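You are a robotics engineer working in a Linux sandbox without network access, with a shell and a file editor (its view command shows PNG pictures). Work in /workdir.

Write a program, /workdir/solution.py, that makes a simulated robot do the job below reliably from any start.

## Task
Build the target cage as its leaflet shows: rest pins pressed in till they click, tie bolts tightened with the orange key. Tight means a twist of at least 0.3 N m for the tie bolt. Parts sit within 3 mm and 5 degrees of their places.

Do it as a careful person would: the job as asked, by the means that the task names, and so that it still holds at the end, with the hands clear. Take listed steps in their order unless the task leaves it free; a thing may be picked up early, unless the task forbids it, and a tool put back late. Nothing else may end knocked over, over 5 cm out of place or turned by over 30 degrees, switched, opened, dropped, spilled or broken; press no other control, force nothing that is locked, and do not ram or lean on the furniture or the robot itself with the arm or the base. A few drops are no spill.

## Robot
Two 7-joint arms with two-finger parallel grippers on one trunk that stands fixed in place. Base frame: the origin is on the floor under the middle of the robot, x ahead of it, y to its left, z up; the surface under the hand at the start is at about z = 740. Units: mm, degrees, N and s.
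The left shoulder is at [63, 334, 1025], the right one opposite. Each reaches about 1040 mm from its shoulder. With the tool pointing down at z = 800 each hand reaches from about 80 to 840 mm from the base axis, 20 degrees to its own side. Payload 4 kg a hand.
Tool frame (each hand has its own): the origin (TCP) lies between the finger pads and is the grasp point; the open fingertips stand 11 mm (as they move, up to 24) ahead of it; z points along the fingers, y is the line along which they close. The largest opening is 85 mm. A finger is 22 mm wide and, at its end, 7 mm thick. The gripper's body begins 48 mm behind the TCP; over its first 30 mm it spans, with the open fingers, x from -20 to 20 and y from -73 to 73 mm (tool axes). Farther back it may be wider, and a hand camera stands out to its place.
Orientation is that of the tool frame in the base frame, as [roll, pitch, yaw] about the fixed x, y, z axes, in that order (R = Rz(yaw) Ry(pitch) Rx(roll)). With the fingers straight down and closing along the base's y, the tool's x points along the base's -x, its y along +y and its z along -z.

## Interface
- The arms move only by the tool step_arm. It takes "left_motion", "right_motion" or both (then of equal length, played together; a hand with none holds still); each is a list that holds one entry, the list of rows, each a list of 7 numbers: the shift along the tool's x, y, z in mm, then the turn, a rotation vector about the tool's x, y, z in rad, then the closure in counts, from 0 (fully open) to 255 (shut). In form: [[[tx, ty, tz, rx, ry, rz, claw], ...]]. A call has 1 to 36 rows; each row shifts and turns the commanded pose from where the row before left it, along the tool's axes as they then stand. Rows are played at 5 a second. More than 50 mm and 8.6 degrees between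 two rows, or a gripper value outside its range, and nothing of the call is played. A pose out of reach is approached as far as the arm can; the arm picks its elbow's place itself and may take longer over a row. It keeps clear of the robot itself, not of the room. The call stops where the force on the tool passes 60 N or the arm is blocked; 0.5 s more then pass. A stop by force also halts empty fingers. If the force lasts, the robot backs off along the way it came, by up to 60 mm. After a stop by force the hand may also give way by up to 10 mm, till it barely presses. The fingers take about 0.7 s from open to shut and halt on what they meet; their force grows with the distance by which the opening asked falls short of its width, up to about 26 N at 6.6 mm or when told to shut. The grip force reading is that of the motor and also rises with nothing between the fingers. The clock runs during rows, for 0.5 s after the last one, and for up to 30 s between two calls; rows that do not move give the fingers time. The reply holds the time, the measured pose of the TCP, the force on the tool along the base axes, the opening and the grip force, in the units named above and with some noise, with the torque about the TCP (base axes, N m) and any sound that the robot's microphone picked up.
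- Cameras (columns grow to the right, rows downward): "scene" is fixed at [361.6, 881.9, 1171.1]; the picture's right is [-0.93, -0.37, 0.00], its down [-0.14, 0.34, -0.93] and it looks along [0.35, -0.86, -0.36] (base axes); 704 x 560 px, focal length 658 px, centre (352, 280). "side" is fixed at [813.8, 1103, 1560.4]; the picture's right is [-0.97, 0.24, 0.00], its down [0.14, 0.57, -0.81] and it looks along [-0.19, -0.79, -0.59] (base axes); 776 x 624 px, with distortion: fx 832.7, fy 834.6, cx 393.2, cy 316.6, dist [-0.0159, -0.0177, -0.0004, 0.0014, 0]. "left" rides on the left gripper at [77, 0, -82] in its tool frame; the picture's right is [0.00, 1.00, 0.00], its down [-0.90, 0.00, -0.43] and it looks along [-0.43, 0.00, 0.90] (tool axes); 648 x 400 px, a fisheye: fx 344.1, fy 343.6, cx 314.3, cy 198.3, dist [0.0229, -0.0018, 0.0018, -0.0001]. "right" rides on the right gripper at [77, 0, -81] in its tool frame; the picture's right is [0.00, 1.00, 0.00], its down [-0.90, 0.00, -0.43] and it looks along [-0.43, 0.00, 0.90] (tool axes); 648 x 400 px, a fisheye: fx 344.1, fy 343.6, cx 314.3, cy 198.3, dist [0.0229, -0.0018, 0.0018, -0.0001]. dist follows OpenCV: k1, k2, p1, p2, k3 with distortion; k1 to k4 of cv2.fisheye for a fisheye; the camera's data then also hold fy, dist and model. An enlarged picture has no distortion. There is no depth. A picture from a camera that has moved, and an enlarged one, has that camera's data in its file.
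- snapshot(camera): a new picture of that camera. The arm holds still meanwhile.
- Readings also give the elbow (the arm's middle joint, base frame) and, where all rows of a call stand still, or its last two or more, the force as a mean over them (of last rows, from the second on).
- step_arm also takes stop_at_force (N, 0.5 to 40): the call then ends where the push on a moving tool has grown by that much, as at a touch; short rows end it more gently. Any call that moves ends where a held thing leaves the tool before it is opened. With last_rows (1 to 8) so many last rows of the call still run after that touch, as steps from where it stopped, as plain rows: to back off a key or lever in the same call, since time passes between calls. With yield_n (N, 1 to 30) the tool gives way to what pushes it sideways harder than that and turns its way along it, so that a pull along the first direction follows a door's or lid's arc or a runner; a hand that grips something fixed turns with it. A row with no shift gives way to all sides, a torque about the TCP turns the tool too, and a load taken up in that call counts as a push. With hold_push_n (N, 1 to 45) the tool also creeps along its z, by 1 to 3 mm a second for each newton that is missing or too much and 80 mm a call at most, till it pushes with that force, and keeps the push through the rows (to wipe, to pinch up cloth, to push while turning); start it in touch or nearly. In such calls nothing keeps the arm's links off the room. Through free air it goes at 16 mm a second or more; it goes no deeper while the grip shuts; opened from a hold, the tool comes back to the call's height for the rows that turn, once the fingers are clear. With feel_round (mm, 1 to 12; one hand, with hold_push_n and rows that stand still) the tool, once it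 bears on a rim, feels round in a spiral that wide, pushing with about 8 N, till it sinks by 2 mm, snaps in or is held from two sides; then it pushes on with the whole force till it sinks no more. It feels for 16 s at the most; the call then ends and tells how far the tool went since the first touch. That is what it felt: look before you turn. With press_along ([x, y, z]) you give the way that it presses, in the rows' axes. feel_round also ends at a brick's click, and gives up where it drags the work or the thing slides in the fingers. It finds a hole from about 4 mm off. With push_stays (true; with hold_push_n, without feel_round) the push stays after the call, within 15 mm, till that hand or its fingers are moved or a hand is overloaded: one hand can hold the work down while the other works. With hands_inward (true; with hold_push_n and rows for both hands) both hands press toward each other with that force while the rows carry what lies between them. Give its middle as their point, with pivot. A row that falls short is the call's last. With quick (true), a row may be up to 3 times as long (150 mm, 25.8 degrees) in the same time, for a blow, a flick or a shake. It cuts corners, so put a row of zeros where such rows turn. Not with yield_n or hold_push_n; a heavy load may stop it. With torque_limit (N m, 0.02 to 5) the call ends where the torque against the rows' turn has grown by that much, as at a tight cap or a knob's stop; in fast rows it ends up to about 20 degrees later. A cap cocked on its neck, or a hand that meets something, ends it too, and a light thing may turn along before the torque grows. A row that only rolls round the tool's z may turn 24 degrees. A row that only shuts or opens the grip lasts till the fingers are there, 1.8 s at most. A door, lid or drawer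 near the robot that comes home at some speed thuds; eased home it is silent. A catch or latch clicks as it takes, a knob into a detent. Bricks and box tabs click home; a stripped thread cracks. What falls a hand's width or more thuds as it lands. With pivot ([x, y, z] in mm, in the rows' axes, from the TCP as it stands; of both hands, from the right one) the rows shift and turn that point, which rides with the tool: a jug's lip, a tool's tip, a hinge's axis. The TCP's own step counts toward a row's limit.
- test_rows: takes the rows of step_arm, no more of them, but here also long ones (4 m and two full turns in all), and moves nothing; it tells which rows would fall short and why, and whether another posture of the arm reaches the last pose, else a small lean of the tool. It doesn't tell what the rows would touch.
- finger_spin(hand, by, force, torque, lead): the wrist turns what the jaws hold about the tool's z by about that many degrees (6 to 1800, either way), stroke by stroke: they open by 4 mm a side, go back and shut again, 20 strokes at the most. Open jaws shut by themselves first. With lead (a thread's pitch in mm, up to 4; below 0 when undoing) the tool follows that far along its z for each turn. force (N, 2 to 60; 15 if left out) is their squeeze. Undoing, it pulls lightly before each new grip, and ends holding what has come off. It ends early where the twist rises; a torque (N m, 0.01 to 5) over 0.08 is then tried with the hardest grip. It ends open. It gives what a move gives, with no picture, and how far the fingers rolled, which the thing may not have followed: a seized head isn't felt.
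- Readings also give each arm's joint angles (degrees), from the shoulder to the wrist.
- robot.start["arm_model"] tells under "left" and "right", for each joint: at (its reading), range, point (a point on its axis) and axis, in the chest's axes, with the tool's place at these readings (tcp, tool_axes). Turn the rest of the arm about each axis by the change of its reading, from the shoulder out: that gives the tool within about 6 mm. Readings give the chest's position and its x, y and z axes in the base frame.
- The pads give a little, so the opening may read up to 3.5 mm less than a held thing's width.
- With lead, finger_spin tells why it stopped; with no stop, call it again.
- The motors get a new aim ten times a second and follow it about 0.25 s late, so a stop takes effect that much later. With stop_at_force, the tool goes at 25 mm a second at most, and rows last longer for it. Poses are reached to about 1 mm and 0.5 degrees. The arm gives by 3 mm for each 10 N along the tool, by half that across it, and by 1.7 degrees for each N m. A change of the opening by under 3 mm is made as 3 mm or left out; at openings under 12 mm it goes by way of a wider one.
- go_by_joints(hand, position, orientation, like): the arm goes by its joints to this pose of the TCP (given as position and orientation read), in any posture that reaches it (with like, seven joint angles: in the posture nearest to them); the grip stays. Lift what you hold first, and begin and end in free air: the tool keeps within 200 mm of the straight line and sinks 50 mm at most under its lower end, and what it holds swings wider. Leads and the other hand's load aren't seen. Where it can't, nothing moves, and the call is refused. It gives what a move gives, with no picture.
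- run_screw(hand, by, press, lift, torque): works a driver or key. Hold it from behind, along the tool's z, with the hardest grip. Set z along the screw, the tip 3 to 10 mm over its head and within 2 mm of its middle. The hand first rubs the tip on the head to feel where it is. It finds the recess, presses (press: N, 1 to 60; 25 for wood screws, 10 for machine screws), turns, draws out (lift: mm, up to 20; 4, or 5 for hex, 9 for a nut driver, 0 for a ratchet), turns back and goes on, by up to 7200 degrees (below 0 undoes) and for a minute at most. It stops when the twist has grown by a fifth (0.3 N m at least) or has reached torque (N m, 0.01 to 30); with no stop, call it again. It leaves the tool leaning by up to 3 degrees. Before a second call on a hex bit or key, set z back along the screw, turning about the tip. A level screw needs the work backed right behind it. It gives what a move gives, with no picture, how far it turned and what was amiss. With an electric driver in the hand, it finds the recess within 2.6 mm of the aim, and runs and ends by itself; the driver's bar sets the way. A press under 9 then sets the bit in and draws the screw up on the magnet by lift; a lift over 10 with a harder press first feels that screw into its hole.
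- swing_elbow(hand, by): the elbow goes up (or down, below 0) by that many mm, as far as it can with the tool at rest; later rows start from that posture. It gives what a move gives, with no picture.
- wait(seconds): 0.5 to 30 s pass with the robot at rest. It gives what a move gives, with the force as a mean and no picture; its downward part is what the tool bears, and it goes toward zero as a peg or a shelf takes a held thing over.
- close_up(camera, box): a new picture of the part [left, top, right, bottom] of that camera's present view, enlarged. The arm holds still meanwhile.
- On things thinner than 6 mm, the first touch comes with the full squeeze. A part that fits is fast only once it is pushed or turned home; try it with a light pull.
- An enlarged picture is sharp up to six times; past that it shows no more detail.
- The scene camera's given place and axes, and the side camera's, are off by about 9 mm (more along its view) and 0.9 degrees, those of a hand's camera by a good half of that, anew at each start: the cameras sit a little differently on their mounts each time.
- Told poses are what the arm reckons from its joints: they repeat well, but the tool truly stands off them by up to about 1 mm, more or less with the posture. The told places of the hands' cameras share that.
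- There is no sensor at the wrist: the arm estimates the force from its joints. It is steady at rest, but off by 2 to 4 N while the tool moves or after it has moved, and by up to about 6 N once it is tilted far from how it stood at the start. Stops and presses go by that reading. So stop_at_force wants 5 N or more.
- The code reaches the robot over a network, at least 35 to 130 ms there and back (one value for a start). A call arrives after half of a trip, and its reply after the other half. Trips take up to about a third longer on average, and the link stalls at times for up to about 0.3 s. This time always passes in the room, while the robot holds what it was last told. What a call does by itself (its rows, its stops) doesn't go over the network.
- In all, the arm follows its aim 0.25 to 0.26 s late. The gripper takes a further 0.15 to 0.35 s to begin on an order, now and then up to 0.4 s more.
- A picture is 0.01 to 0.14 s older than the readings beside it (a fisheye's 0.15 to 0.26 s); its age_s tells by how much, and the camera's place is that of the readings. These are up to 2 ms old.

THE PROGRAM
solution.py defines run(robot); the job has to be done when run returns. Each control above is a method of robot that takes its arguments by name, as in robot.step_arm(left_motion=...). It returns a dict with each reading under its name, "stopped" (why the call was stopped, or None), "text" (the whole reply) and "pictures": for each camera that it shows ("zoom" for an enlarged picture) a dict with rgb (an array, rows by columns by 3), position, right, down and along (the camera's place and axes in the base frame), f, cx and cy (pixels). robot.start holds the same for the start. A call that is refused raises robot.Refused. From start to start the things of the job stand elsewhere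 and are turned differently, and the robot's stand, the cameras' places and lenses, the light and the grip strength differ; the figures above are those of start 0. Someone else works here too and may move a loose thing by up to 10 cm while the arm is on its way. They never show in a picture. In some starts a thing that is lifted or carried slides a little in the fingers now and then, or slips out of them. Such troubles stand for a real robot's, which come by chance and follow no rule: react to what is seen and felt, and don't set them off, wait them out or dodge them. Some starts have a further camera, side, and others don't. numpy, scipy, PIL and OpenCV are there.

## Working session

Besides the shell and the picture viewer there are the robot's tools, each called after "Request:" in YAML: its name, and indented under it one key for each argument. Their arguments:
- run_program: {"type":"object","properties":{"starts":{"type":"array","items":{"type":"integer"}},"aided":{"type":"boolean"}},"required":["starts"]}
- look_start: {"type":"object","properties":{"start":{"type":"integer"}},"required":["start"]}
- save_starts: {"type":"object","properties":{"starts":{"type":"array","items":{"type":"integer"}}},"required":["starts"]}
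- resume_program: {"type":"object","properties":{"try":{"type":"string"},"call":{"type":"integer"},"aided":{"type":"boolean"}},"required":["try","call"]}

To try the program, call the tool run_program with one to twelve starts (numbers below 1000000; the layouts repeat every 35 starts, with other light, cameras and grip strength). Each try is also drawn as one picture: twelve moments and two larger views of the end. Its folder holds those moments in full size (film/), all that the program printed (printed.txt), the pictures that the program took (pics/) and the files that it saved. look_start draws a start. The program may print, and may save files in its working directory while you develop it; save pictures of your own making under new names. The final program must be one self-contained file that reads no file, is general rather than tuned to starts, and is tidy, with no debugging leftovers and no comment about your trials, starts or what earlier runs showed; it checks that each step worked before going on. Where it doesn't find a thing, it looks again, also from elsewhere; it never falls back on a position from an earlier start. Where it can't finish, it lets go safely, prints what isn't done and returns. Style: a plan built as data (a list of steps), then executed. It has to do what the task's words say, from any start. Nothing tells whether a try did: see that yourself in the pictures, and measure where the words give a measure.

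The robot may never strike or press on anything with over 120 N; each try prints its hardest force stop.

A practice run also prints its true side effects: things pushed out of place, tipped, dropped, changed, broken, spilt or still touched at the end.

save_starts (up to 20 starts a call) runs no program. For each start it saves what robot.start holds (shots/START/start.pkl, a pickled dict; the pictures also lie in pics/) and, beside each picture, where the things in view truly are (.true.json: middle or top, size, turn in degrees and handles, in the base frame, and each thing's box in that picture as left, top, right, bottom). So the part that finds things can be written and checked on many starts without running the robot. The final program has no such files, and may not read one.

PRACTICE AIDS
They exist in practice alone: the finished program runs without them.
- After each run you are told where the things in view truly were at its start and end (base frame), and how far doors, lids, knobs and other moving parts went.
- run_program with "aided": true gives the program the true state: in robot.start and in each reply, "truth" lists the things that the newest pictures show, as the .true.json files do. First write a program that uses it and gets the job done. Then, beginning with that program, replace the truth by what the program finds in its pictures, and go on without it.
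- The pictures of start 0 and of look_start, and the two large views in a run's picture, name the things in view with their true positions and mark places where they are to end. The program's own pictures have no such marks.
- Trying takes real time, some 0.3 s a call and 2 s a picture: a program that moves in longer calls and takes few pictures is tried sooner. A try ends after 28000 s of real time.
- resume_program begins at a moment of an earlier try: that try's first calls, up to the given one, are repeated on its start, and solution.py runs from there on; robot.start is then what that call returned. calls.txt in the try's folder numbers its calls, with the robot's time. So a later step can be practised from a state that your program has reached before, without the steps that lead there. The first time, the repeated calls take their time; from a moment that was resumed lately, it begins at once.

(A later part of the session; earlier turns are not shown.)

Request:
run_program:
  starts: [1,3,7,9,12,24,0,33]
  aided: true

```text
start 1: the program ran to its end; ended at 407 s after 281 calls; force stops 0; side effects: none; picture: runs/021_start1/film.png
truly, at the start (base frame, mm): cage base plate middle [715.0, 14.0, 747.0], turned -90.0 degrees; hexagon post middle [561.0, 127.0, 770.0], turned -83.0 degrees; hexagon post middle [560.0, 16.0, 770.0], turned 142.0 degrees; hexagon post middle [477.0, 246.0, 770.0], turned 73.0 degrees; hexagon post middle [419.0, -66.0, 770.0], turned 8.0 degrees; hexagon post middle [539.0, 295.0, 770.0], turned -53.0 degrees; hexagon post middle [831.0, 260.0, 770.0], turned 93.0 degrees; hexagon post middle [485.0, 293.0, 770.0], turned 73.0 degrees; hexagon post middle [438.0, 158.0, 770.0], turned 154.0 degrees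; long cage bar middle [460.0, 20.0, 748.0], turned -90.0 degrees; short cage bar middle [459.0, -156.0, 748.0], turned -81.0 degrees; long cage bar middle [512.0, 55.0, 748.0], turned -92.0 degrees; short cage bar middle [627.0, 48.0, 748.0], turned -85.0 degrees; tie bolt middle [687.0, -197.0, 814.0], turned -90.0 degrees; tie bolt middle [687.0, -261.0, 814.0], turned -90.0 degrees; tie bolt middle [747.0, -197.0, 814.0], turned -90.0 degrees
truly, at the end (base frame, mm): cage base plate middle [712.0, 15.0, 747.0], turned -91.0 degrees; hexagon post middle [561.0, 127.0, 770.0], turned -83.0 degrees; hexagon post middle [560.0, 16.0, 770.0], turned 142.0 degrees; hexagon post middle [477.0, 246.0, 770.0], turned 73.0 degrees; hexagon post middle [419.0, -66.0, 770.0], turned 8.0 degrees; hexagon post middle [539.0, 295.0, 770.0], turned -53.0 degrees; hexagon post middle [831.0, 260.0, 770.0], turned 93.0 degrees; hexagon post middle [485.0, 293.0, 770.0], turned 73.0 degrees; hexagon post middle [438.0, 158.0, 770.0], turned 154.0 degrees; long cage bar middle [460.0, 20.0, 748.0], turned -90.0 degrees; short cage bar middle [459.0, -156.0, 748.0], turned -81.0 degrees; long cage bar middle [512.0, 55.0, 748.0], turned -92.0 degrees; short cage bar middle [534.0, -106.0, 748.0], turned -30.0 degrees; tie bolt middle [687.0, -197.0, 814.0], turned -90.0 degrees; tie bolt middle [687.0, -261.0, 814.0], turned -90.0 degrees; tie bolt middle [747.0, -197.0, 814.0], turned -90.0 degrees
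leaflet step 2: the rest pin at 0, 16 on the plate: the rest pin is not where it was
leaflet step 2: the rest pin at 0, 16 on the plate: the rest pin is not where it was put
leaflet step 2: the rest pin at 34, -12 on the plate: the rest pin is not where it was put
leaflet step 2: the rest pin at 34, -12 on the plate: the rest pin is not where it was
leaflet step 2: the rest pin at 34, -12 on the plate: the rest pin is not where it was
[ 624|  60|t407|c281|v70] GIVE UP dev stop
[ 624|  60|t407|c281|v70] end

start 3: the program ran to its end; ended at 778 s after 569 calls; force stops 0; side effects: tc post3 is still touched; picture: runs/021_start3/film.png
truly, at the start (base frame, mm): cage base plate middle [693.0, 63.0, 747.0], turned -85.0 degrees; hexagon post middle [480.0, 272.0, 770.0], turned -131.0 degrees; hexagon post middle [436.0, -65.0, 770.0], turned 34.0 degrees; hexagon post middle [666.0, 199.0, 770.0], turned -88.0 degrees; hexagon post middle [524.0, 180.0, 770.0], turned 128.0 degrees; hexagon post middle [467.0, 213.0, 770.0], turned 169.0 degrees; hexagon post middle [777.0, 228.0, 760.0], turned -90.0 degrees; hexagon post middle [540.0, 354.0, 760.0], turned -32.0 degrees; hexagon post middle [799.0, 367.0, 770.0], turned 95.0 degrees; long cage bar middle [459.0, 78.0, 748.0], turned -89.0 degrees; short cage bar middle [579.0, -19.0, 748.0], turned -101.0 degrees; long cage bar middle [526.0, 34.0, 748.0], turned -87.0 degrees; short cage bar middle [577.0, 98.0, 748.0], turned -95.0 degrees; tie bolt middle [644.0, -126.0, 814.0], turned -83.0 degrees; tie bolt middle [652.0, -190.0, 814.0], turned -83.0 degrees; tie bolt middle [704.0, -119.0, 814.0], turned -83.0 degrees
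truly, at the end (base frame, mm): cage base plate middle [689.0, 68.0, 747.0], turned -84.0 degrees; hexagon post middle [480.0, 272.0, 770.0], turned -131.0 degrees; hexagon post middle [552.0, 303.0, 776.0], turned 0.0 degrees; hexagon post middle [716.0, 152.0, 776.0], turned -84.0 degrees; hexagon post middle [737.0, -6.0, 798.0], turned 158.0 degrees; hexagon post middle [467.0, 213.0, 770.0], turned 169.0 degrees; hexagon post middle [575.0, 284.0, 765.0], turned -16.0 degrees; hexagon post middle [552.0, 246.0, 776.0], turned 120.0 degrees; hexagon post middle [799.0, 367.0, 770.0], turned 95.0 degrees; long cage bar middle [459.0, 78.0, 748.0], turned -89.0 degrees; short cage bar middle [579.0, -19.0, 748.0], turned -101.0 degrees; long cage bar middle [526.0, 34.0, 748.0], turned -87.0 degrees; short cage bar middle [577.0, 98.0, 748.0], turned -95.0 degrees; tie bolt middle [644.0, -126.0, 814.0], turned -83.0 degrees; tie bolt middle [652.0, -190.0, 814.0], turned -83.0 degrees; tie bolt middle [704.0, -119.0, 814.0], turned -83.0 degrees
leaflet step 2: the rest pin at 0, 16 on the plate: the post can't be brought to its place as it sits in the fingers
leaflet step 2: the rest pin at 0, 16 on the plate: the rest pin is not where it was put
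leaflet step 3: the post at 80, 36 on the plate: the plate is not where it was
leaflet step 3: the post at 80, 36 on the plate: the post does not go into its place
leaflet step 3: the post at 80, 36 on the plate: the post does not go into its place
[1295|  71|t778|c569|v117] GIVE UP dev stop
[1295|  71|t778|c569|v117] end

start 7: the program ran to its end; ended at 1732 s after 898 calls; force stops 0; side effects: none; picture: runs/021_start7/film.png
truly, at the start (base frame, mm): cage base plate middle [567.0, -38.0, 747.0], turned -89.0 degrees; hexagon post middle [406.0, 222.0, 770.0], turned 4.0 degrees; hexagon post middle [637.0, 97.0, 770.0], turned -26.0 degrees; hexagon post middle [391.0, 104.0, 770.0], turned -167.0 degrees; hexagon post middle [332.0, 162.0, 770.0], turned 140.0 degrees; hexagon post middle [548.0, 241.0, 770.0], turned -174.0 degrees; hexagon post middle [451.0, 250.0, 770.0], turned -85.0 degrees; hexagon post middle [392.0, 176.0, 770.0], turned 146.0 degrees; hexagon post middle [688.0, 236.0, 770.0], turned -65.0 degrees; long cage bar middle [359.0, -24.0, 748.0], turned -99.0 degrees; short cage bar middle [476.0, -98.0, 748.0], turned -90.0 degrees; long cage bar middle [429.0, -30.0, 748.0], turned -86.0 degrees; short cage bar middle [481.0, 39.0, 748.0], turned -91.0 degrees; tie bolt middle [533.0, -195.0, 814.0], turned -86.0 degrees; tie bolt middle [537.0, -259.0, 814.0], turned -86.0 degrees; tie bolt middle [593.0, -192.0, 814.0], turned -86.0 degrees
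truly, at the end (base frame, mm): cage base plate middle [565.0, -37.0, 747.0], turned -90.0 degrees; hexagon post middle [529.0, 43.0, 776.0], turned 31.0 degrees; hexagon post middle [601.0, -117.0, 837.0], turned -88.0 degrees; hexagon post middle [601.0, 43.0, 837.0], turned 151.0 degrees; hexagon post middle [601.0, -117.0, 776.0], turned 30.0 degrees; hexagon post middle [529.0, -117.0, 837.0], turned 150.0 degrees; hexagon post middle [601.0, 42.0, 776.0], turned -90.0 degrees; hexagon post middle [529.0, -117.0, 776.0], turned 31.0 degrees; hexagon post middle [529.0, 43.0, 837.0], turned -89.0 degrees; long cage bar middle [601.0, -37.0, 807.0], turned -90.0 degrees; short cage bar middle [565.0, 43.0, 868.0], turned 179.0 degrees; long cage bar middle [529.0, -37.0, 807.0], turned -90.0 degrees; short cage bar middle [565.0, -117.0, 868.0], turned 0.0 degrees; tie bolt middle [601.0, -117.0, 815.0], turned -98.0 degrees; tie bolt middle [529.0, -117.0, 819.0], turned -74.0 degrees; tie bolt middle [602.0, 43.0, 819.0], turned -69.0 degrees
leaflet step 3: the post at -80, 36 on the plate: the post does not go into its place
leaflet step 3: the post at 80, -36 on the plate: the right arm did not get through: stopped in row 4 (right hand): the held thing left the tool; the commanded pose is now the measured one
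tighten the tie bolt at -80, 36: the key is not where it was put
tighten the tie bolt at -80, 36: the key is not where it was
tighten the tie bolt at -80, 36: the key is not where it was
[3444| 106|t1732|c898|v192] GIVE UP dev stop
[3444| 106|t1732|c898|v192] end

start 9: the program ran to its end; ended at 433 s after 241 calls; force stops 0; side effects: none; picture: runs/021_start9/film.png
truly, at the start (base frame, mm): cage base plate middle [654.0, -92.0, 747.0], turned -81.0 degrees; hexagon post middle [536.0, -65.0, 770.0], turned -155.0 degrees; hexagon post middle [427.0, -221.0, 770.0], turned 161.0 degrees; hexagon post middle [552.0, 10.0, 770.0], turned -112.0 degrees; hexagon post middle [776.0, 162.0, 770.0], turned -101.0 degrees; hexagon post middle [370.0, -5.0, 770.0], turned -2.0 degrees; hexagon post middle [681.0, 45.0, 770.0], turned -92.0 degrees; hexagon post middle [386.0, 163.0, 770.0], turned -2.0 degrees; hexagon post middle [546.0, 205.0, 760.0], turned -4.0 degrees; long cage bar middle [421.0, -78.0, 748.0], turned -86.0 degrees; short cage bar middle [553.0, -182.0, 748.0], turned -95.0 degrees; long cage bar middle [473.0, -74.0, 748.0], turned -93.0 degrees; short cage bar middle [409.0, 84.0, 748.0], turned 51.0 degrees; tie bolt middle [625.0, -287.0, 814.0], turned -90.0 degrees; tie bolt middle [625.0, -351.0, 814.0], turned -90.0 degrees; tie bolt middle [685.0, -286.0, 814.0], turned -90.0 degrees
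truly, at the end (base frame, mm): cage base plate middle [652.0, -92.0, 747.0], turned -80.0 degrees; hexagon post middle [536.0, -65.0, 770.0], turned -155.0 degrees; hexagon post middle [427.0, -221.0, 770.0], turned 161.0 degrees; hexagon post middle [552.0, 10.0, 770.0], turned -112.0 degrees; hexagon post middle [776.0, 162.0, 770.0], turned -101.0 degrees; hexagon post middle [370.0, -5.0, 770.0], turned -2.0 degrees; hexagon post middle [681.0, 45.0, 770.0], turned -92.0 degrees; hexagon post middle [386.0, 163.0, 770.0], turned -2.0 degrees; hexagon post middle [546.0, 205.0, 760.0], turned -4.0 degrees; long cage bar middle [421.0, -78.0, 748.0], turned -86.0 degrees; short cage bar middle [553.0, -182.0, 748.0], turned -95.0 degrees; long cage bar middle [473.0, -74.0, 748.0], turned -93.0 degrees; short cage bar middle [409.0, 84.0, 748.0], turned 51.0 degrees; tie bolt middle [625.0, -287.0, 814.0], turned -90.0 degrees; tie bolt middle [625.0, -351.0, 814.0], turned -90.0 degrees; tie bolt middle [685.0, -286.0, 814.0], turned -90.0 degrees
leaflet step 3: the post at 80, 36 on the plate: the post is not where it was
leaflet step 3: the post at 80, 36 on the plate: the post is not where it was
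leaflet step 3: the post at 80, 36 on the plate: the post is not where it was
leaflet step 3: the post at 80, 36 on the plate: the post is not where it was
leaflet step 3: the post at 80, 36 on the plate: the post is not where it was
[ 701| 122|t433|c241|v61] GIVE UP dev stop
[ 701| 122|t433|c241|v61] end

start 12: the program ran to its end; ended at 1369 s after 618 calls; force stops 0; side effects: none; picture: runs/021_start12/film.png
truly, at the start (base frame, mm): cage base plate middle [545.0, -524.0, 747.0], turned -136.0 degrees; hexagon post middle [485.0, -286.0, 770.0], turned 155.0 degrees; hexagon post middle [548.0, -212.0, 770.0], turned -17.0 degrees; hexagon post middle [461.0, -231.0, 770.0], turned 13.0 degrees; hexagon post middle [880.0, -423.0, 770.0], turned -111.0 degrees; hexagon post middle [675.0, -254.0, 770.0], turned -47.0 degrees; hexagon post middle [673.0, -447.0, 770.0], turned -135.0 degrees; hexagon post middle [728.0, -297.0, 770.0], turned 43.0 degrees; hexagon post middle [572.0, -171.0, 770.0], turned 168.0 degrees; long cage bar middle [346.0, -332.0, 748.0], turned -133.0 degrees; short cage bar middle [238.0, -451.0, 748.0], turned 42.0 degrees; long cage bar middle [404.0, -399.0, 748.0], turned -135.0 degrees; short cage bar middle [490.0, -388.0, 748.0], turned 35.0 degrees; tie bolt middle [380.0, -618.0, 814.0], turned -134.0 degrees; tie bolt middle [336.0, -665.0, 814.0], turned -134.0 degrees; tie bolt middle [423.0, -660.0, 814.0], turned -134.0 degrees
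truly, at the end (base frame, mm): cage base plate middle [545.0, -525.0, 747.0], turned -136.0 degrees; hexagon post middle [512.0, -607.0, 776.0], turned 104.0 degrees; hexagon post middle [628.0, -496.0, 837.0], turned -16.0 degrees; hexagon post middle [512.0, -607.0, 837.0], turned -137.0 degrees; hexagon post middle [463.0, -554.0, 837.0], turned 103.0 degrees; hexagon post middle [463.0, -554.0, 776.0], turned -130.0 degrees; hexagon post middle [628.0, -496.0, 776.0], turned -136.0 degrees; hexagon post middle [578.0, -444.0, 837.0], turned -17.0 degrees; hexagon post middle [578.0, -444.0, 776.0], turned 104.0 degrees; long cage bar middle [520.0, -499.0, 807.0], turned -137.0 degrees; short cage bar middle [488.0, -580.0, 868.0], turned -47.0 degrees; long cage bar middle [570.0, -551.0, 807.0], turned -136.0 degrees; short cage bar middle [603.0, -470.0, 868.0], turned -46.0 degrees; tie bolt middle [628.0, -496.0, 815.0], turned -70.0 degrees; tie bolt middle [578.0, -444.0, 815.0], turned -148.0 degrees; tie bolt middle [512.0, -606.0, 815.0], turned -79.0 degrees
leaflet step 3: the post at 80, 36 on the plate: the plate is not where it was
[2900|  77|t1369|c618|v153] end

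start 24: the program ran to its end; ended at 484 s after 309 calls; force stops 0; side effects: tc post4 is still touched; picture: runs/021_start24/film.png
truly, at the start (base frame, mm): cage base plate middle [711.0, 55.0, 747.0], turned -89.0 degrees; hexagon post middle [622.0, 187.0, 770.0], turned -6.0 degrees; hexagon post middle [690.0, 188.0, 770.0], turned -179.0 degrees; hexagon post middle [529.0, 335.0, 770.0], turned 134.0 degrees; hexagon post middle [846.0, 358.0, 770.0], turned 135.0 degrees; hexagon post middle [842.0, 258.0, 751.0], turned -72.0 degrees; hexagon post middle [817.0, -28.0, 770.0], turned 16.0 degrees; hexagon post middle [756.0, 180.0, 756.0], turned -1.0 degrees; hexagon post middle [684.0, 352.0, 751.0], turned -37.0 degrees; long cage bar middle [511.0, 44.0, 748.0], turned -91.0 degrees; short cage bar middle [626.0, 2.0, 748.0], turned -90.0 degrees; long cage bar middle [569.0, 23.0, 748.0], turned -81.0 degrees; short cage bar middle [504.0, 205.0, 748.0], turned 2.0 degrees; tie bolt middle [651.0, -121.0, 814.0], turned -87.0 degrees; tie bolt middle [655.0, -185.0, 814.0], turned -87.0 degrees; tie bolt middle [711.0, -117.0, 814.0], turned -87.0 degrees
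truly, at the end (base frame, mm): cage base plate middle [710.0, 55.0, 747.0], turned -89.0 degrees; hexagon post middle [622.0, 187.0, 770.0], turned -6.0 degrees; hexagon post middle [690.0, 188.0, 770.0], turned -179.0 degrees; hexagon post middle [529.0, 335.0, 770.0], turned 134.0 degrees; hexagon post middle [745.0, 135.0, 776.0], turned 150.0 degrees; hexagon post middle [748.0, -23.0, 795.0], turned -88.0 degrees; hexagon post middle [817.0, -28.0, 770.0], turned 16.0 degrees; hexagon post middle [755.0, 181.0, 756.0], turned -2.0 degrees; hexagon post middle [684.0, 352.0, 751.0], turned -37.0 degrees; long cage bar middle [511.0, 44.0, 748.0], turned -91.0 degrees; short cage bar middle [712.0, 295.0, 762.0], turned 15.0 degrees; long cage bar middle [569.0, 23.0, 748.0], turned -81.0 degrees; short cage bar middle [504.0, 205.0, 748.0], turned 2.0 degrees; tie bolt middle [651.0, -121.0, 814.0], turned -87.0 degrees; tie bolt middle [655.0, -185.0, 814.0], turned -87.0 degrees; tie bolt middle [711.0, -117.0, 814.0], turned -87.0 degrees
leaflet step 2: the rest pin at 0, 16 on the plate: something is in the way of the fingers at the post
leaflet step 2: the rest pin at 0, 16 on the plate: the rest pin is not where it was
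leaflet step 2: the rest pin at -34, -12 on the plate: the rest pin is not where it was put
leaflet step 3: the post at 80, 36 on the plate: the post is not where it was
leaflet step 3: the post at 80, 36 on the plate: the plate is not where it was
[ 741|  66|t484|c309|v76] GIVE UP dev stop
[ 741|  66|t484|c309|v76] end

start 0: the program ran to its end; ended at 477 s after 270 calls; force stops 0; side effects: none; picture: runs/021_start0/film.png
truly, at the start (base frame, mm): cage base plate middle [682.0, 91.0, 747.0], turned -93.0 degrees; hexagon post middle [519.0, 254.0, 770.0], turned 64.0 degrees; hexagon post middle [672.0, 238.0, 770.0], turned -144.0 degrees; hexagon post middle [497.0, 368.0, 770.0], turned 132.0 degrees; hexagon post middle [565.0, 256.0, 751.0], turned -15.0 degrees; hexagon post middle [754.0, 235.0, 751.0], turned 163.0 degrees; hexagon post middle [473.0, 304.0, 770.0], turned 91.0 degrees; hexagon post middle [884.0, 370.0, 770.0], turned -4.0 degrees; hexagon post middle [811.0, 442.0, 770.0], turned -180.0 degrees; long cage bar middle [451.0, 137.0, 748.0], turned -102.0 degrees; short cage bar middle [583.0, 69.0, 748.0], turned -96.0 degrees; long cage bar middle [522.0, 128.0, 748.0], turned -95.0 degrees; short cage bar middle [591.0, 193.0, 748.0], turned -94.0 degrees; tie bolt middle [616.0, -59.0, 814.0], turned -89.0 degrees; tie bolt middle [618.0, -123.0, 814.0], turned -89.0 degrees; tie bolt middle [676.0, -57.0, 814.0], turned -89.0 degrees
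truly, at the end (base frame, mm): cage base plate middle [680.0, 91.0, 747.0], turned -92.0 degrees; hexagon post middle [519.0, 254.0, 770.0], turned 64.0 degrees; hexagon post middle [672.0, 238.0, 770.0], turned -144.0 degrees; hexagon post middle [497.0, 368.0, 770.0], turned 132.0 degrees; hexagon post middle [565.0, 256.0, 751.0], turned -15.0 degrees; hexagon post middle [754.0, 235.0, 751.0], turned 163.0 degrees; hexagon post middle [473.0, 304.0, 770.0], turned 91.0 degrees; hexagon post middle [884.0, 370.0, 770.0], turned -4.0 degrees; hexagon post middle [811.0, 442.0, 770.0], turned -180.0 degrees; long cage bar middle [451.0, 137.0, 748.0], turned -102.0 degrees; short cage bar middle [583.0, 330.0, 762.0], turned -1.0 degrees; long cage bar middle [522.0, 128.0, 748.0], turned -95.0 degrees; short cage bar middle [591.0, 193.0, 748.0], turned -94.0 degrees; tie bolt middle [616.0, -59.0, 814.0], turned -89.0 degrees; tie bolt middle [618.0, -123.0, 814.0], turned -89.0 degrees; tie bolt middle [676.0, -57.0, 814.0], turned -89.0 degrees
leaflet step 2: the rest pin at -34, -12 on the plate: the rest pin is not where it was
leaflet step 2: the rest pin at -34, -12 on the plate: the rest pin is not where it was
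leaflet step 2: the rest pin at -34, -12 on the plate: the rest pin is not where it was
leaflet step 2: the rest pin at -34, -12 on the plate: the rest pin is not where it was
leaflet step 2: the rest pin at -34, -12 on the plate: the rest pin is not where it was
[ 765| 144|t476|c270|v70] GIVE UP dev stop
[ 765| 144|t476|c270|v70] end

start 33: the program ran to its end; ended at 1045 s after 713 calls; force stops 0; side effects: none; picture: runs/021_start33/film.png
truly, at the start (base frame, mm): cage base plate middle [638.0, 102.0, 747.0], turned -86.0 degrees; hexagon post middle [446.0, 332.0, 770.0], turned -36.0 degrees; hexagon post middle [501.0, 296.0, 776.0], turned -90.0 degrees; hexagon post middle [733.0, 381.0, 770.0], turned 156.0 degrees; hexagon post middle [559.0, 296.0, 776.0], turned -90.0 degrees; hexagon post middle [386.0, 325.0, 770.0], turned 102.0 degrees; hexagon post middle [586.0, 399.0, 770.0], turned 70.0 degrees; hexagon post middle [655.0, 239.0, 751.0], turned 173.0 degrees; hexagon post middle [408.0, 384.0, 770.0], turned 75.0 degrees; long cage bar middle [384.0, -67.0, 748.0], turned 101.0 degrees; short cage bar middle [511.0, 72.0, 748.0], turned -84.0 degrees; long cage bar middle [459.0, 113.0, 748.0], turned 90.0 degrees; short cage bar middle [518.0, 208.0, 748.0], turned -90.0 degrees; tie bolt middle [646.0, -68.0, 814.0], turned -89.0 degrees; tie bolt middle [647.0, -132.0, 814.0], turned -89.0 degrees; tie bolt middle [706.0, -67.0, 814.0], turned -89.0 degrees
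truly, at the end (base frame, mm): cage base plate middle [636.0, 98.0, 747.0], turned -86.0 degrees; hexagon post middle [678.0, 20.0, 776.0], turned -86.0 degrees; hexagon post middle [606.0, 15.0, 776.0], turned -85.0 degrees; hexagon post middle [607.0, 15.0, 837.0], turned 154.0 degrees; hexagon post middle [595.0, 174.0, 837.0], turned -86.0 degrees; hexagon post middle [667.0, 180.0, 776.0], turned 34.0 degrees; hexagon post middle [667.0, 179.0, 837.0], turned 34.0 degrees; hexagon post middle [679.0, 20.0, 837.0], turned 153.0 degrees; hexagon post middle [595.0, 175.0, 776.0], turned 34.0 degrees; long cage bar middle [673.0, 100.0, 807.0], turned 94.0 degrees; short cage bar middle [643.0, 17.0, 868.0], turned 4.0 degrees; long cage bar middle [601.0, 95.0, 807.0], turned 94.0 degrees; short cage bar middle [631.0, 177.0, 868.0], turned 4.0 degrees; tie bolt middle [646.0, -68.0, 814.0], turned -89.0 degrees; tie bolt middle [647.0, -131.0, 814.0], turned -83.0 degrees; tie bolt middle [706.0, -67.0, 814.0], turned -89.0 degrees
leaflet step 2: the rest pin at 0, 16 on the plate: the rest pin is not where it was put
leaflet step 2: the rest pin at 34, -12 on the plate: the rest pin is not where it was
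leaflet step 2: the rest pin at 34, -12 on the plate: the rest pin does not go into its place
leaflet step 6: the short bar at -80, 0 on the plate: the left arm did not get through: stopped in row 4 (left hand): the held thing left the tool; the commanded pose is now the measured one
leaflet step 7: the tie bolt at -80, 36 on the plate: the tie bolt does not come away: stopped in row 6 (left hand): the held thing left the tool; the commanded pose is now the measured one
[1680| 113|t1045|c713|v148] GIVE UP dev stop
[1680| 113|t1045|c713|v148] end
```

```bash
cd /workdir; ls; ls -d */ | head -50; wc -l src/*; cat dev/lg.sh dev/b.sh
```

```text
dev
pics
runs
shots
solution.py
src
start0
v
dev/
pics/
runs/
shots/
src/
start0/
v/
   123 src/a_geometry.py
   224 src/b_shapes.py
   332 src/c_vision.py
   180 src/d_arms.py
   241 src/e_bench.py
    80 src/f_routes.py
   183 src/g_search.py
   173 src/h_moves.py
   217 src/i_looking.py
   291 src/j_handling.py
   143 src/k_building.py
   175 src/l_tightening.py
    50 src/m_plan.py
     2 src/z_debug.py
  2414 total
#!/bin/bash
# lg.sh RUN from to  (robot seconds)
cut -c1-230 runs/$1/log.txt | grep -v test_rows | sed 's/^\[ *[0-9]*| *[0-9]*|/[/; s/, / /g; s/leaflet step //' | awk -v a=${2:-0} -v b=${3:-99999} '{t=substr($1,3)+0; if(t>=a&&t<=b)print}'
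#!/bin/bash
cd /workdir; cat src/*.py dev/hook.py dev/$1.py > solution.py
if [ -n "$2" ]; then sed -i "s#^RESUME=None#RESUME='/workdir/runs/$2'#" solution.py; fi
python3 -c "
OFFLINE=1
exec(open('solution.py').read())"; python3 -m pyflakes solution.py 2>/dev/null | head
```

```bash
cd /workdir; cat src/a_geometry.py src/b_shapes.py
```

```text
"""Builds the target cage: rest pins, two storeys of posts and bars, tie bolts.

All lengths are mm and all angles degrees, unless a name says otherwise. Poses are 4 x 4 matrices in the base frame.
"""
import contextlib
import functools
import heapq
import itertools
from dataclasses import dataclass, field

import cv2
import numpy as np
from scipy.optimize import linear_sum_assignment
from scipy.spatial import ConvexHull
from scipy.spatial.transform import Rotation

UP = np.array([0.0, 0.0, 1.0])


class Trouble(Exception):
    """A step did not work out."""


# ---------------------------------------------------------------- geometry

def unit(v):
    v = np.asarray(v, float)
    return v / np.maximum(np.linalg.norm(v, axis=-1, keepdims=True), 1e-12)


def wrap(angle, period=360.0):
    return (angle + period / 2) % period - period / 2


def azimuth(v):
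    v = np.asarray(v)
    return np.degrees(np.arctan2(v[..., 1], v[..., 0]))


def level(angle):
    """The level unit vector with this azimuth."""
    a = np.radians(angle)
    return np.stack([np.cos(a), np.sin(a), np.zeros_like(a)], -1)


def pose(position=(0, 0, 0), axes=None):
    T = np.eye(4)
    T[:3, 3] = position
    if axes is not None:
        T[:3, :3] = axes
    return T


def turn(axis, angle):
    return pose(axes=Rotation.from_euler(axis, angle, degrees=True).as_matrix())


def upright(position, yaw=0.0):
    return pose(position) @ turn("z", yaw)


def inverse(T):
    return pose(-T[:3, :3].T @ T[:3, 3], T[:3, :3].T)


def carry(T, points):
    return np.asarray(points, float) @ T[:3, :3].T + T[:3, 3]


def shifted(T, by):
    return pose(by) @ T


def raised(T, by):
    return shifted(T, UP * by)


def twisted(T, twist):
    """T shifted by twist[:3] and turned about its own origin by the rotation vector twist[3:] (base axes, rad)."""
    return pose(T[:3, 3] + twist[:3], Rotation.from_rotvec(twist[3:]).as_matrix() @ T[:3, :3])


def twist_between(A, B):
    return np.r_[B[:3, 3] - A[:3, 3], Rotation.from_matrix(B[:3, :3] @ A[:3, :3].T).as_rotvec()]


def distance(A, B):
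    return float(np.linalg.norm(A[:3, 3] - B[:3, 3]))


def angle_between(a, b):
    return np.degrees(np.arccos(np.clip(np.sum(unit(a) * unit(b), -1), -1, 1)))


def lean(T):
    return float(angle_between(T[:3, 2], UP))


def off_plumb(T):
    return min(lean(T), 180 - lean(T))


def yaw_of(T):
    return float(azimuth(T[:3, 0]))


def aligned(T, direction):
    """T turned the shortest way about its origin so that its z points along direction."""
    axis = np.cross(T[:3, 2], unit(direction))
    return twisted(T, np.r_[0, 0, 0, unit(axis) * np.radians(angle_between(T[:3, 2], direction))])


def tool_pose(position, heading, tilt=0.0, roll=0.0):
    """Fingers down with the camera toward heading; tilt leans the wrist away from the camera's side."""
    axes = Rotation.from_euler("ZYX", [heading, -tilt, roll], degrees=True).as_matrix() * [1, -1, -1]
    return pose(position, axes)


def tool_angles(T):
    heading, pitch, roll = Rotation.from_matrix(T[:3, :3] * [1, -1, -1]).as_euler("ZYX", degrees=True)
    return np.array([heading, -pitch, roll])


# ---------------------------------------------------------------- shapes of the things

GREY, WARM = 0, 1
DARK, LIGHT, EITHER = 1, -1, 0


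def circle(radius, sides=24):
    return radius * level(np.arange(sides) * 360.0 / sides)[:, :2]


def rectangle(half_x, half_y, corner=0.0):
    if not corner:
        return np.array([(half_x, half_y), (-half_x, half_y), (-half_x, -half_y), (half_x, -half_y)], float)
    centres = rectangle(half_x - corner, half_y - corner)
    return np.vstack([c + corner * level(90.0 * k + np.linspace(0, 90, 4))[:, :2] for k, c in enumerate(centres)])


class Shape:
    """Convex solids (they hide things and stand in the way) and the edges that a picture may show of them.

    An edge has a channel (GREY or WARM) and a tone: whether the thing is DARK or LIGHT in it beside what surrounds it.
    It is known by points at the given spacing, and the true edge may lie off them by the given play.
    """

    def __init__(self, spacing=1.5, play=0.35):
        self.spacing, self.play, self.solids, self.rings, self.rows = spacing, play, [], [], []

    def edge(self, a, b, face_1, face_2, outward, channel, tone, outline_only, group):
        count = max(1, round(np.linalg.norm(b - a) / self.spacing))
        for s in (np.arange(count) + 0.5) / count:
            self.rows.append(np.r_[a + s * (b - a), unit(b - a), face_1, face_2, outward, channel, tone, outline_only, group])

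    def loft(self, sections, tone=None, channel=GREY, rims=(), centre=(0, 0), group=0):
        """A solid through the sections (z, outline); rims lists those whose edge shows even inside the outline."""
        rings = [np.c_[outline + centre, np.full(len(outline), z)] for z, outline in sections]
        self.solids.append(np.unique(np.round(ConvexHull(np.vstack(rings)).equations, 5), axis=0))
        self.rings.append(np.array(rings))
        if tone is None:
            return self
        sides = len(rings[0])
        faces = [np.tile(-UP, (sides, 1))]
        faces += [unit(np.cross(np.roll(a, -1, 0) - a, b - a)) for a, b in zip(rings, rings[1:])]
        faces += [np.tile(UP, (sides, 1))]
        for i, ring in enumerate(rings):
            for k in range(sides):
                a, b = faces[i][k], faces[i + 1][k]
                self.edge(ring[k], ring[(k + 1) % sides], a, b, unit(a + b), channel, tone, i not in rims, group + 1 + i)
                if i + 1 < len(rings):
                    a, b = faces[i + 1][k - 1], faces[i + 1][k]
                    self.edge(ring[k], rings[i + 1][k], a, b, unit(a + b), channel, tone, True, group)
        return self

    def lathe(self, profile, tone=None, channel=GREY, rims=(), group=0):
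        return self.loft([(z, circle(r)) for z, r in profile], tone, channel, rims, group=group)

    def block(self, half_x, half_y, low, high, centre=(0, 0)):
        return self.loft([(low, rectangle(half_x, half_y)), (high, rectangle(half_x, half_y))], centre=centre)

    def mark(self, centre, normal, outline, tone, channel=GREY, group=0):
        """A flat figure on a face: a hole, a dot, a stripe."""
        ring = carry(aligned(pose(centre), normal) if normal[2] > -0.99 else pose(centre) @ turn("x", 180),
                     np.c_[outline, np.zeros(len(outline))])
        for a, b in zip(ring, np.roll(ring, -1, 0)):
            self.edge(a, b, normal, normal, unit(np.cross(b - a, normal)), channel, tone, False, group)
        return self

    def done(self):
        rows = np.array(self.rows).reshape(-1, 19)
        self.point, self.tangent, self.face_1, self.face_2, self.outward = (rows[:, k:k + 3] for k in range(0, 15, 3))
        self.channel, self.tone, self.outline_only, self.group = rows[:, 15:].T.astype(int)
        self.corners = [rings.reshape(-1, 3) for rings in self.rings]
        self.hull = np.vstack(self.corners)
        self.middles = np.array([corners.mean(0) for corners in self.corners])
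        self.radii = np.array([np.linalg.norm(c - middle, axis=1).max() for c, middle in zip(self.corners, self.middles)])
        return self

    def add(self, other, T):
        """Takes in a finished shape at this pose."""
        for planes, rings in zip(other.solids, other.rings):
            self.solids.append(planes @ inverse(T))
            self.rings.append(carry(T, rings))
        vectors = [v @ T[:3, :3].T for v in (other.tangent, other.face_1, other.face_2, other.outward)]
        self.rows.extend(np.column_stack([carry(T, other.point), *vectors, other.channel, other.tone, other.outline_only,
                                          other.group]))
        return self

    @functools.lru_cache(None)
    def skin(self, spacing):
        """Points all over the solids' surfaces, their corners among them."""
        points = []
        for rings in self.rings:
            rings = np.array([np.broadcast_to(rings[0].mean(0), rings[0].shape), *rings,
                              np.broadcast_to(rings[-1].mean(0), rings[0].shape)])
            for a, b in zip(rings, rings[1:]):
                for ring in np.linspace(a, b, 2 + int(np.linalg.norm(b - a, axis=1).max() / spacing)):
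                    for p, q in zip(ring, np.roll(ring, -1, 0)):
                        points.append(np.linspace(p, q, 1 + int(np.linalg.norm(q - p) / spacing), endpoint=False))
        points = np.vstack(points)
        return np.vstack([self.hull, points[np.unique(np.round(points / spacing), axis=0, return_index=True)[1]]])


MARKS = 90
PLATE_THICKNESS, STAND_THICKNESS, RACK_THICKNESS = 14.0, 12.0, 30.0
CORNER_HOLES = [(-80.0, -36.0), (80.0, -36.0), (80.0, 36.0), (-80.0, 36.0)]
PIN_HOLES = [(-34.0, -12.0), (34.0, -12.0), (0.0, 16.0)]
STAND_HOLES = [(x, y) for x in (-87.0, -29.0, 29.0, 87.0) for y in (-29.0, 29.0)]
RACK_PINS = [(-70.0, -44.0), (-70.0, 0.0), (-70.0, 44.0)]
RACK_BOLTS = [(x, y) for x in (80.0, 140.0) for y in (-32.0, 32.0)]
RACK_DEPTH = 26.0
POST_BODY, SPIGOT, BAR_HEIGHT = 45.0, 7.0, 16.0
PIN_BODY, PIN_STEM = 33.0, 10.0
BOLT_HEAD, BOLT_WASHER, BOLT_LENGTH = 8.0, 9.8, 141.0
KEY_LENGTH = 85.5
DOT = 3.15
DRAWING = pose((0, 0, 2)) @ turn("x", 60) @ pose((101, 50.3, 0))
DRAWN_PINS = carry(DRAWING, [(0.62 * x, 0.62 * y, 0) for x, y in PIN_HOLES])


def plate_shape():
    """Origin in the middle of the top face, as with the stand."""
    shape = Shape().loft([(-PLATE_THICKNESS, rectangle(100, 55, 8)), (0, rectangle(100, 55, 8))])
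    for hole in CORNER_HOLES:
        shape.mark((*hole, 0), UP, circle(7.5, 32), DARK, group=MARKS)
    for hole in PIN_HOLES:
        shape.mark((*hole, 0), UP, circle(4.42), DARK, group=MARKS)
    return shape.mark((0, -49, 0.1), UP, rectangle(50, 2.95), LIGHT, WARM).done()


def stand_shape():
    shape = Shape(3.0).loft([(-STAND_THICKNESS, rectangle(111, 52, 6)), (0, rectangle(111, 52, 6))])
    for hole in STAND_HOLES:
        shape.mark((*hole, 0), UP, circle(8.0), DARK, group=MARKS)
    return shape.done()


def rack_shape():
    """Origin on the top face, at the key's hole."""
    outline = rectangle(125, 60, 6) + (35, 0)
    shape = Shape(4.0).loft([(-RACK_THICKNESS, outline), (0, outline)], EITHER, rims=(1,))
    for hole, radius in [((0, 0), 4.1), *((h, 4.9) for h in RACK_PINS), *((h, 4.75) for h in RACK_BOLTS)]:
        shape.mark((*hole, 0), UP, circle(radius, 16), DARK, group=MARKS)
    return shape.done()


def leaflet_shape():
    """Origin on the table under the middle of the lower edge, y toward the back; known by its view from above."""
    shape = Shape(3.0).loft([(0, rectangle(212, 80) + (0, 79.5)), (266, rectangle(212, 4) + (0, 157))])
    shape.mark(DRAWING[:3, 3], DRAWING[:3, 2], rectangle(62, 34, 5), DARK)
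    shape.mark(DRAWING[:3, 3], DRAWING[:3, 2], rectangle(42, 15), LIGHT)
    for dot in DRAWN_PINS:
        shape.mark(dot, DRAWING[:3, 2], circle(4.7), LIGHT, WARM, MARKS)
    return shape.done()


def post_shape():
    """Origin in the middle, z along the post, x through a corner of the hexagon."""
    shoulder, end = POST_BODY / 2, POST_BODY / 2 + SPIGOT
    shape = Shape().loft([(0.4 - shoulder, circle(12.69, 6)), (shoulder - 0.4, circle(12.69, 6))], DARK)
    shape.lathe([(shoulder - 0.4, 6.95), (end - 1.2, 6.95), (end, 5.75)], EITHER, rims=(1,), group=10)
    shape.lathe([(-end, 5.75), (1.2 - end, 6.95), (0.4 - shoulder, 6.95)], EITHER, rims=(1,), group=20)
    for k in range(6):
        normal = level(30.0 + 60 * k)
        shape.mark(normal * 11.2 - UP * 10 * (-1) ** k, normal, circle(DOT, 16), LIGHT, group=MARKS)
    for side in (1, -1):
        shape.mark(UP * side * (end - 1.0), UP * side, circle(4.3), DARK, group=MARKS + 1)
    return shape.done()


def bar_shape(half_span, dots):
    """Origin in the middle, x along the bar, z along its holes."""
    outline, half = rectangle(half_span + 13, 12, 3), BAR_HEIGHT / 2
    shape = Shape(2.0).loft([(-half, outline), (half, outline)], DARK)
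    for x in dots:
        for normal, depth in ((UP, half + 0.3), (level(90.0), 12.2), (level(-90.0), 12.2)):
            shape.mark((x, 0, 0) + normal * depth, normal, circle(DOT, 16), LIGHT, group=MARKS)
    for x, side in itertools.product((-half_span, half_span), (1, -1)):
        shape.mark((x, 0, side * half), UP * side, circle(7.75), EITHER, group=30)
    return shape.done()


def pin_shape():
    """Origin on top of the red cap."""
    shape = Shape(1.0).lathe([(-PIN_BODY, 6.9), (-11, 6.9)], EITHER)
    shape.lathe([(-11, 7.25), (-3.5, 7.25), (-1, 6.0), (0, 3.5)], LIGHT, WARM, rims=(0,), group=MARKS)
    return shape.lathe([(-PIN_BODY - PIN_STEM, 3.0), (1 - PIN_BODY - PIN_STEM, 4.0), (-PIN_BODY, 4.0)], EITHER, group=10).done()


def bolt_shape():
    """Origin on top of the head."""
    shape = Shape().lathe([(-BOLT_LENGTH, 3.2), (0.8 - BOLT_LENGTH, 3.85), (-BOLT_WASHER, 3.85)], DARK)
    shape.lathe([(-BOLT_WASHER, 10.45), (-BOLT_HEAD, 10.45)], DARK, group=MARKS)
    shape.lathe([(-BOLT_HEAD, 6.5), (-0.5, 6.5), (0, 6.0)], EITHER, group=20)
    return shape.mark((0, 0, 0), UP, circle(3.65), DARK, group=30).done()


def key_shape():
    """Origin in the middle of the handle, x along it."""
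    wide, narrow = rectangle(29.8, 7.85, 5), rectangle(27.05, 5.1, 2.3)
    shape = Shape().loft([(-10.5, narrow), (-7.2, wide), (7.2, wide), (10.5, narrow)], LIGHT, WARM, group=MARKS)
    return shape.lathe([(-KEY_LENGTH, 3.25), (-10.5, 3.25)], EITHER).done()


def finger_tip(opening):
    """How far the fingertips stand ahead of the TCP."""
    return np.sqrt(57.15 ** 2 - (opening / 2 - 4.7) ** 2) - 32.7


@functools.lru_cache(None)
def hand_shape(opening, closed=None):
    """The hand up to the wrist, in the tool frame; with closed, all that the fingers sweep between the two openings."""
    inner = opening if closed is None else closed
    y, shut, tip, back = opening / 2, inner / 2, finger_tip(inner), finger_tip(opening)
    shape = Shape()
    for side in (1, -1):
        def strip(half_x, low, high):
            return rectangle(half_x, (high - low) / 2) + (0, side * (high + low) / 2)
        shape.loft([(back - 38, strip(11, shut, y + 7)), (tip, strip(11, shut, y + 7))])
        shape.loft([(back - 38, strip(9, y + 7, y + 14)), (tip - 5, strip(9, y + 7, y + 14))])
        shape.loft([(-66, strip(20, 8, 64 + y / 4)), (back - 43, strip(15, shut - 1, y + 32)),
                    (back - 35, strip(14, shut, y + 14))])
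    shape.loft([(-108, rectangle(36, 62)), (-70, rectangle(21, 66 + y / 5)), (-48, rectangle(20, 20))])
    shape.loft([(-330, circle(47, 12)), (-105, circle(45, 12))])
    shape.block(24, 24, -120, -78, (79, 0)).block(13, 22, -140, -92, (-51, 0)).block(26, 47, -185, -138, (66, 0))
    return shape.done()
```

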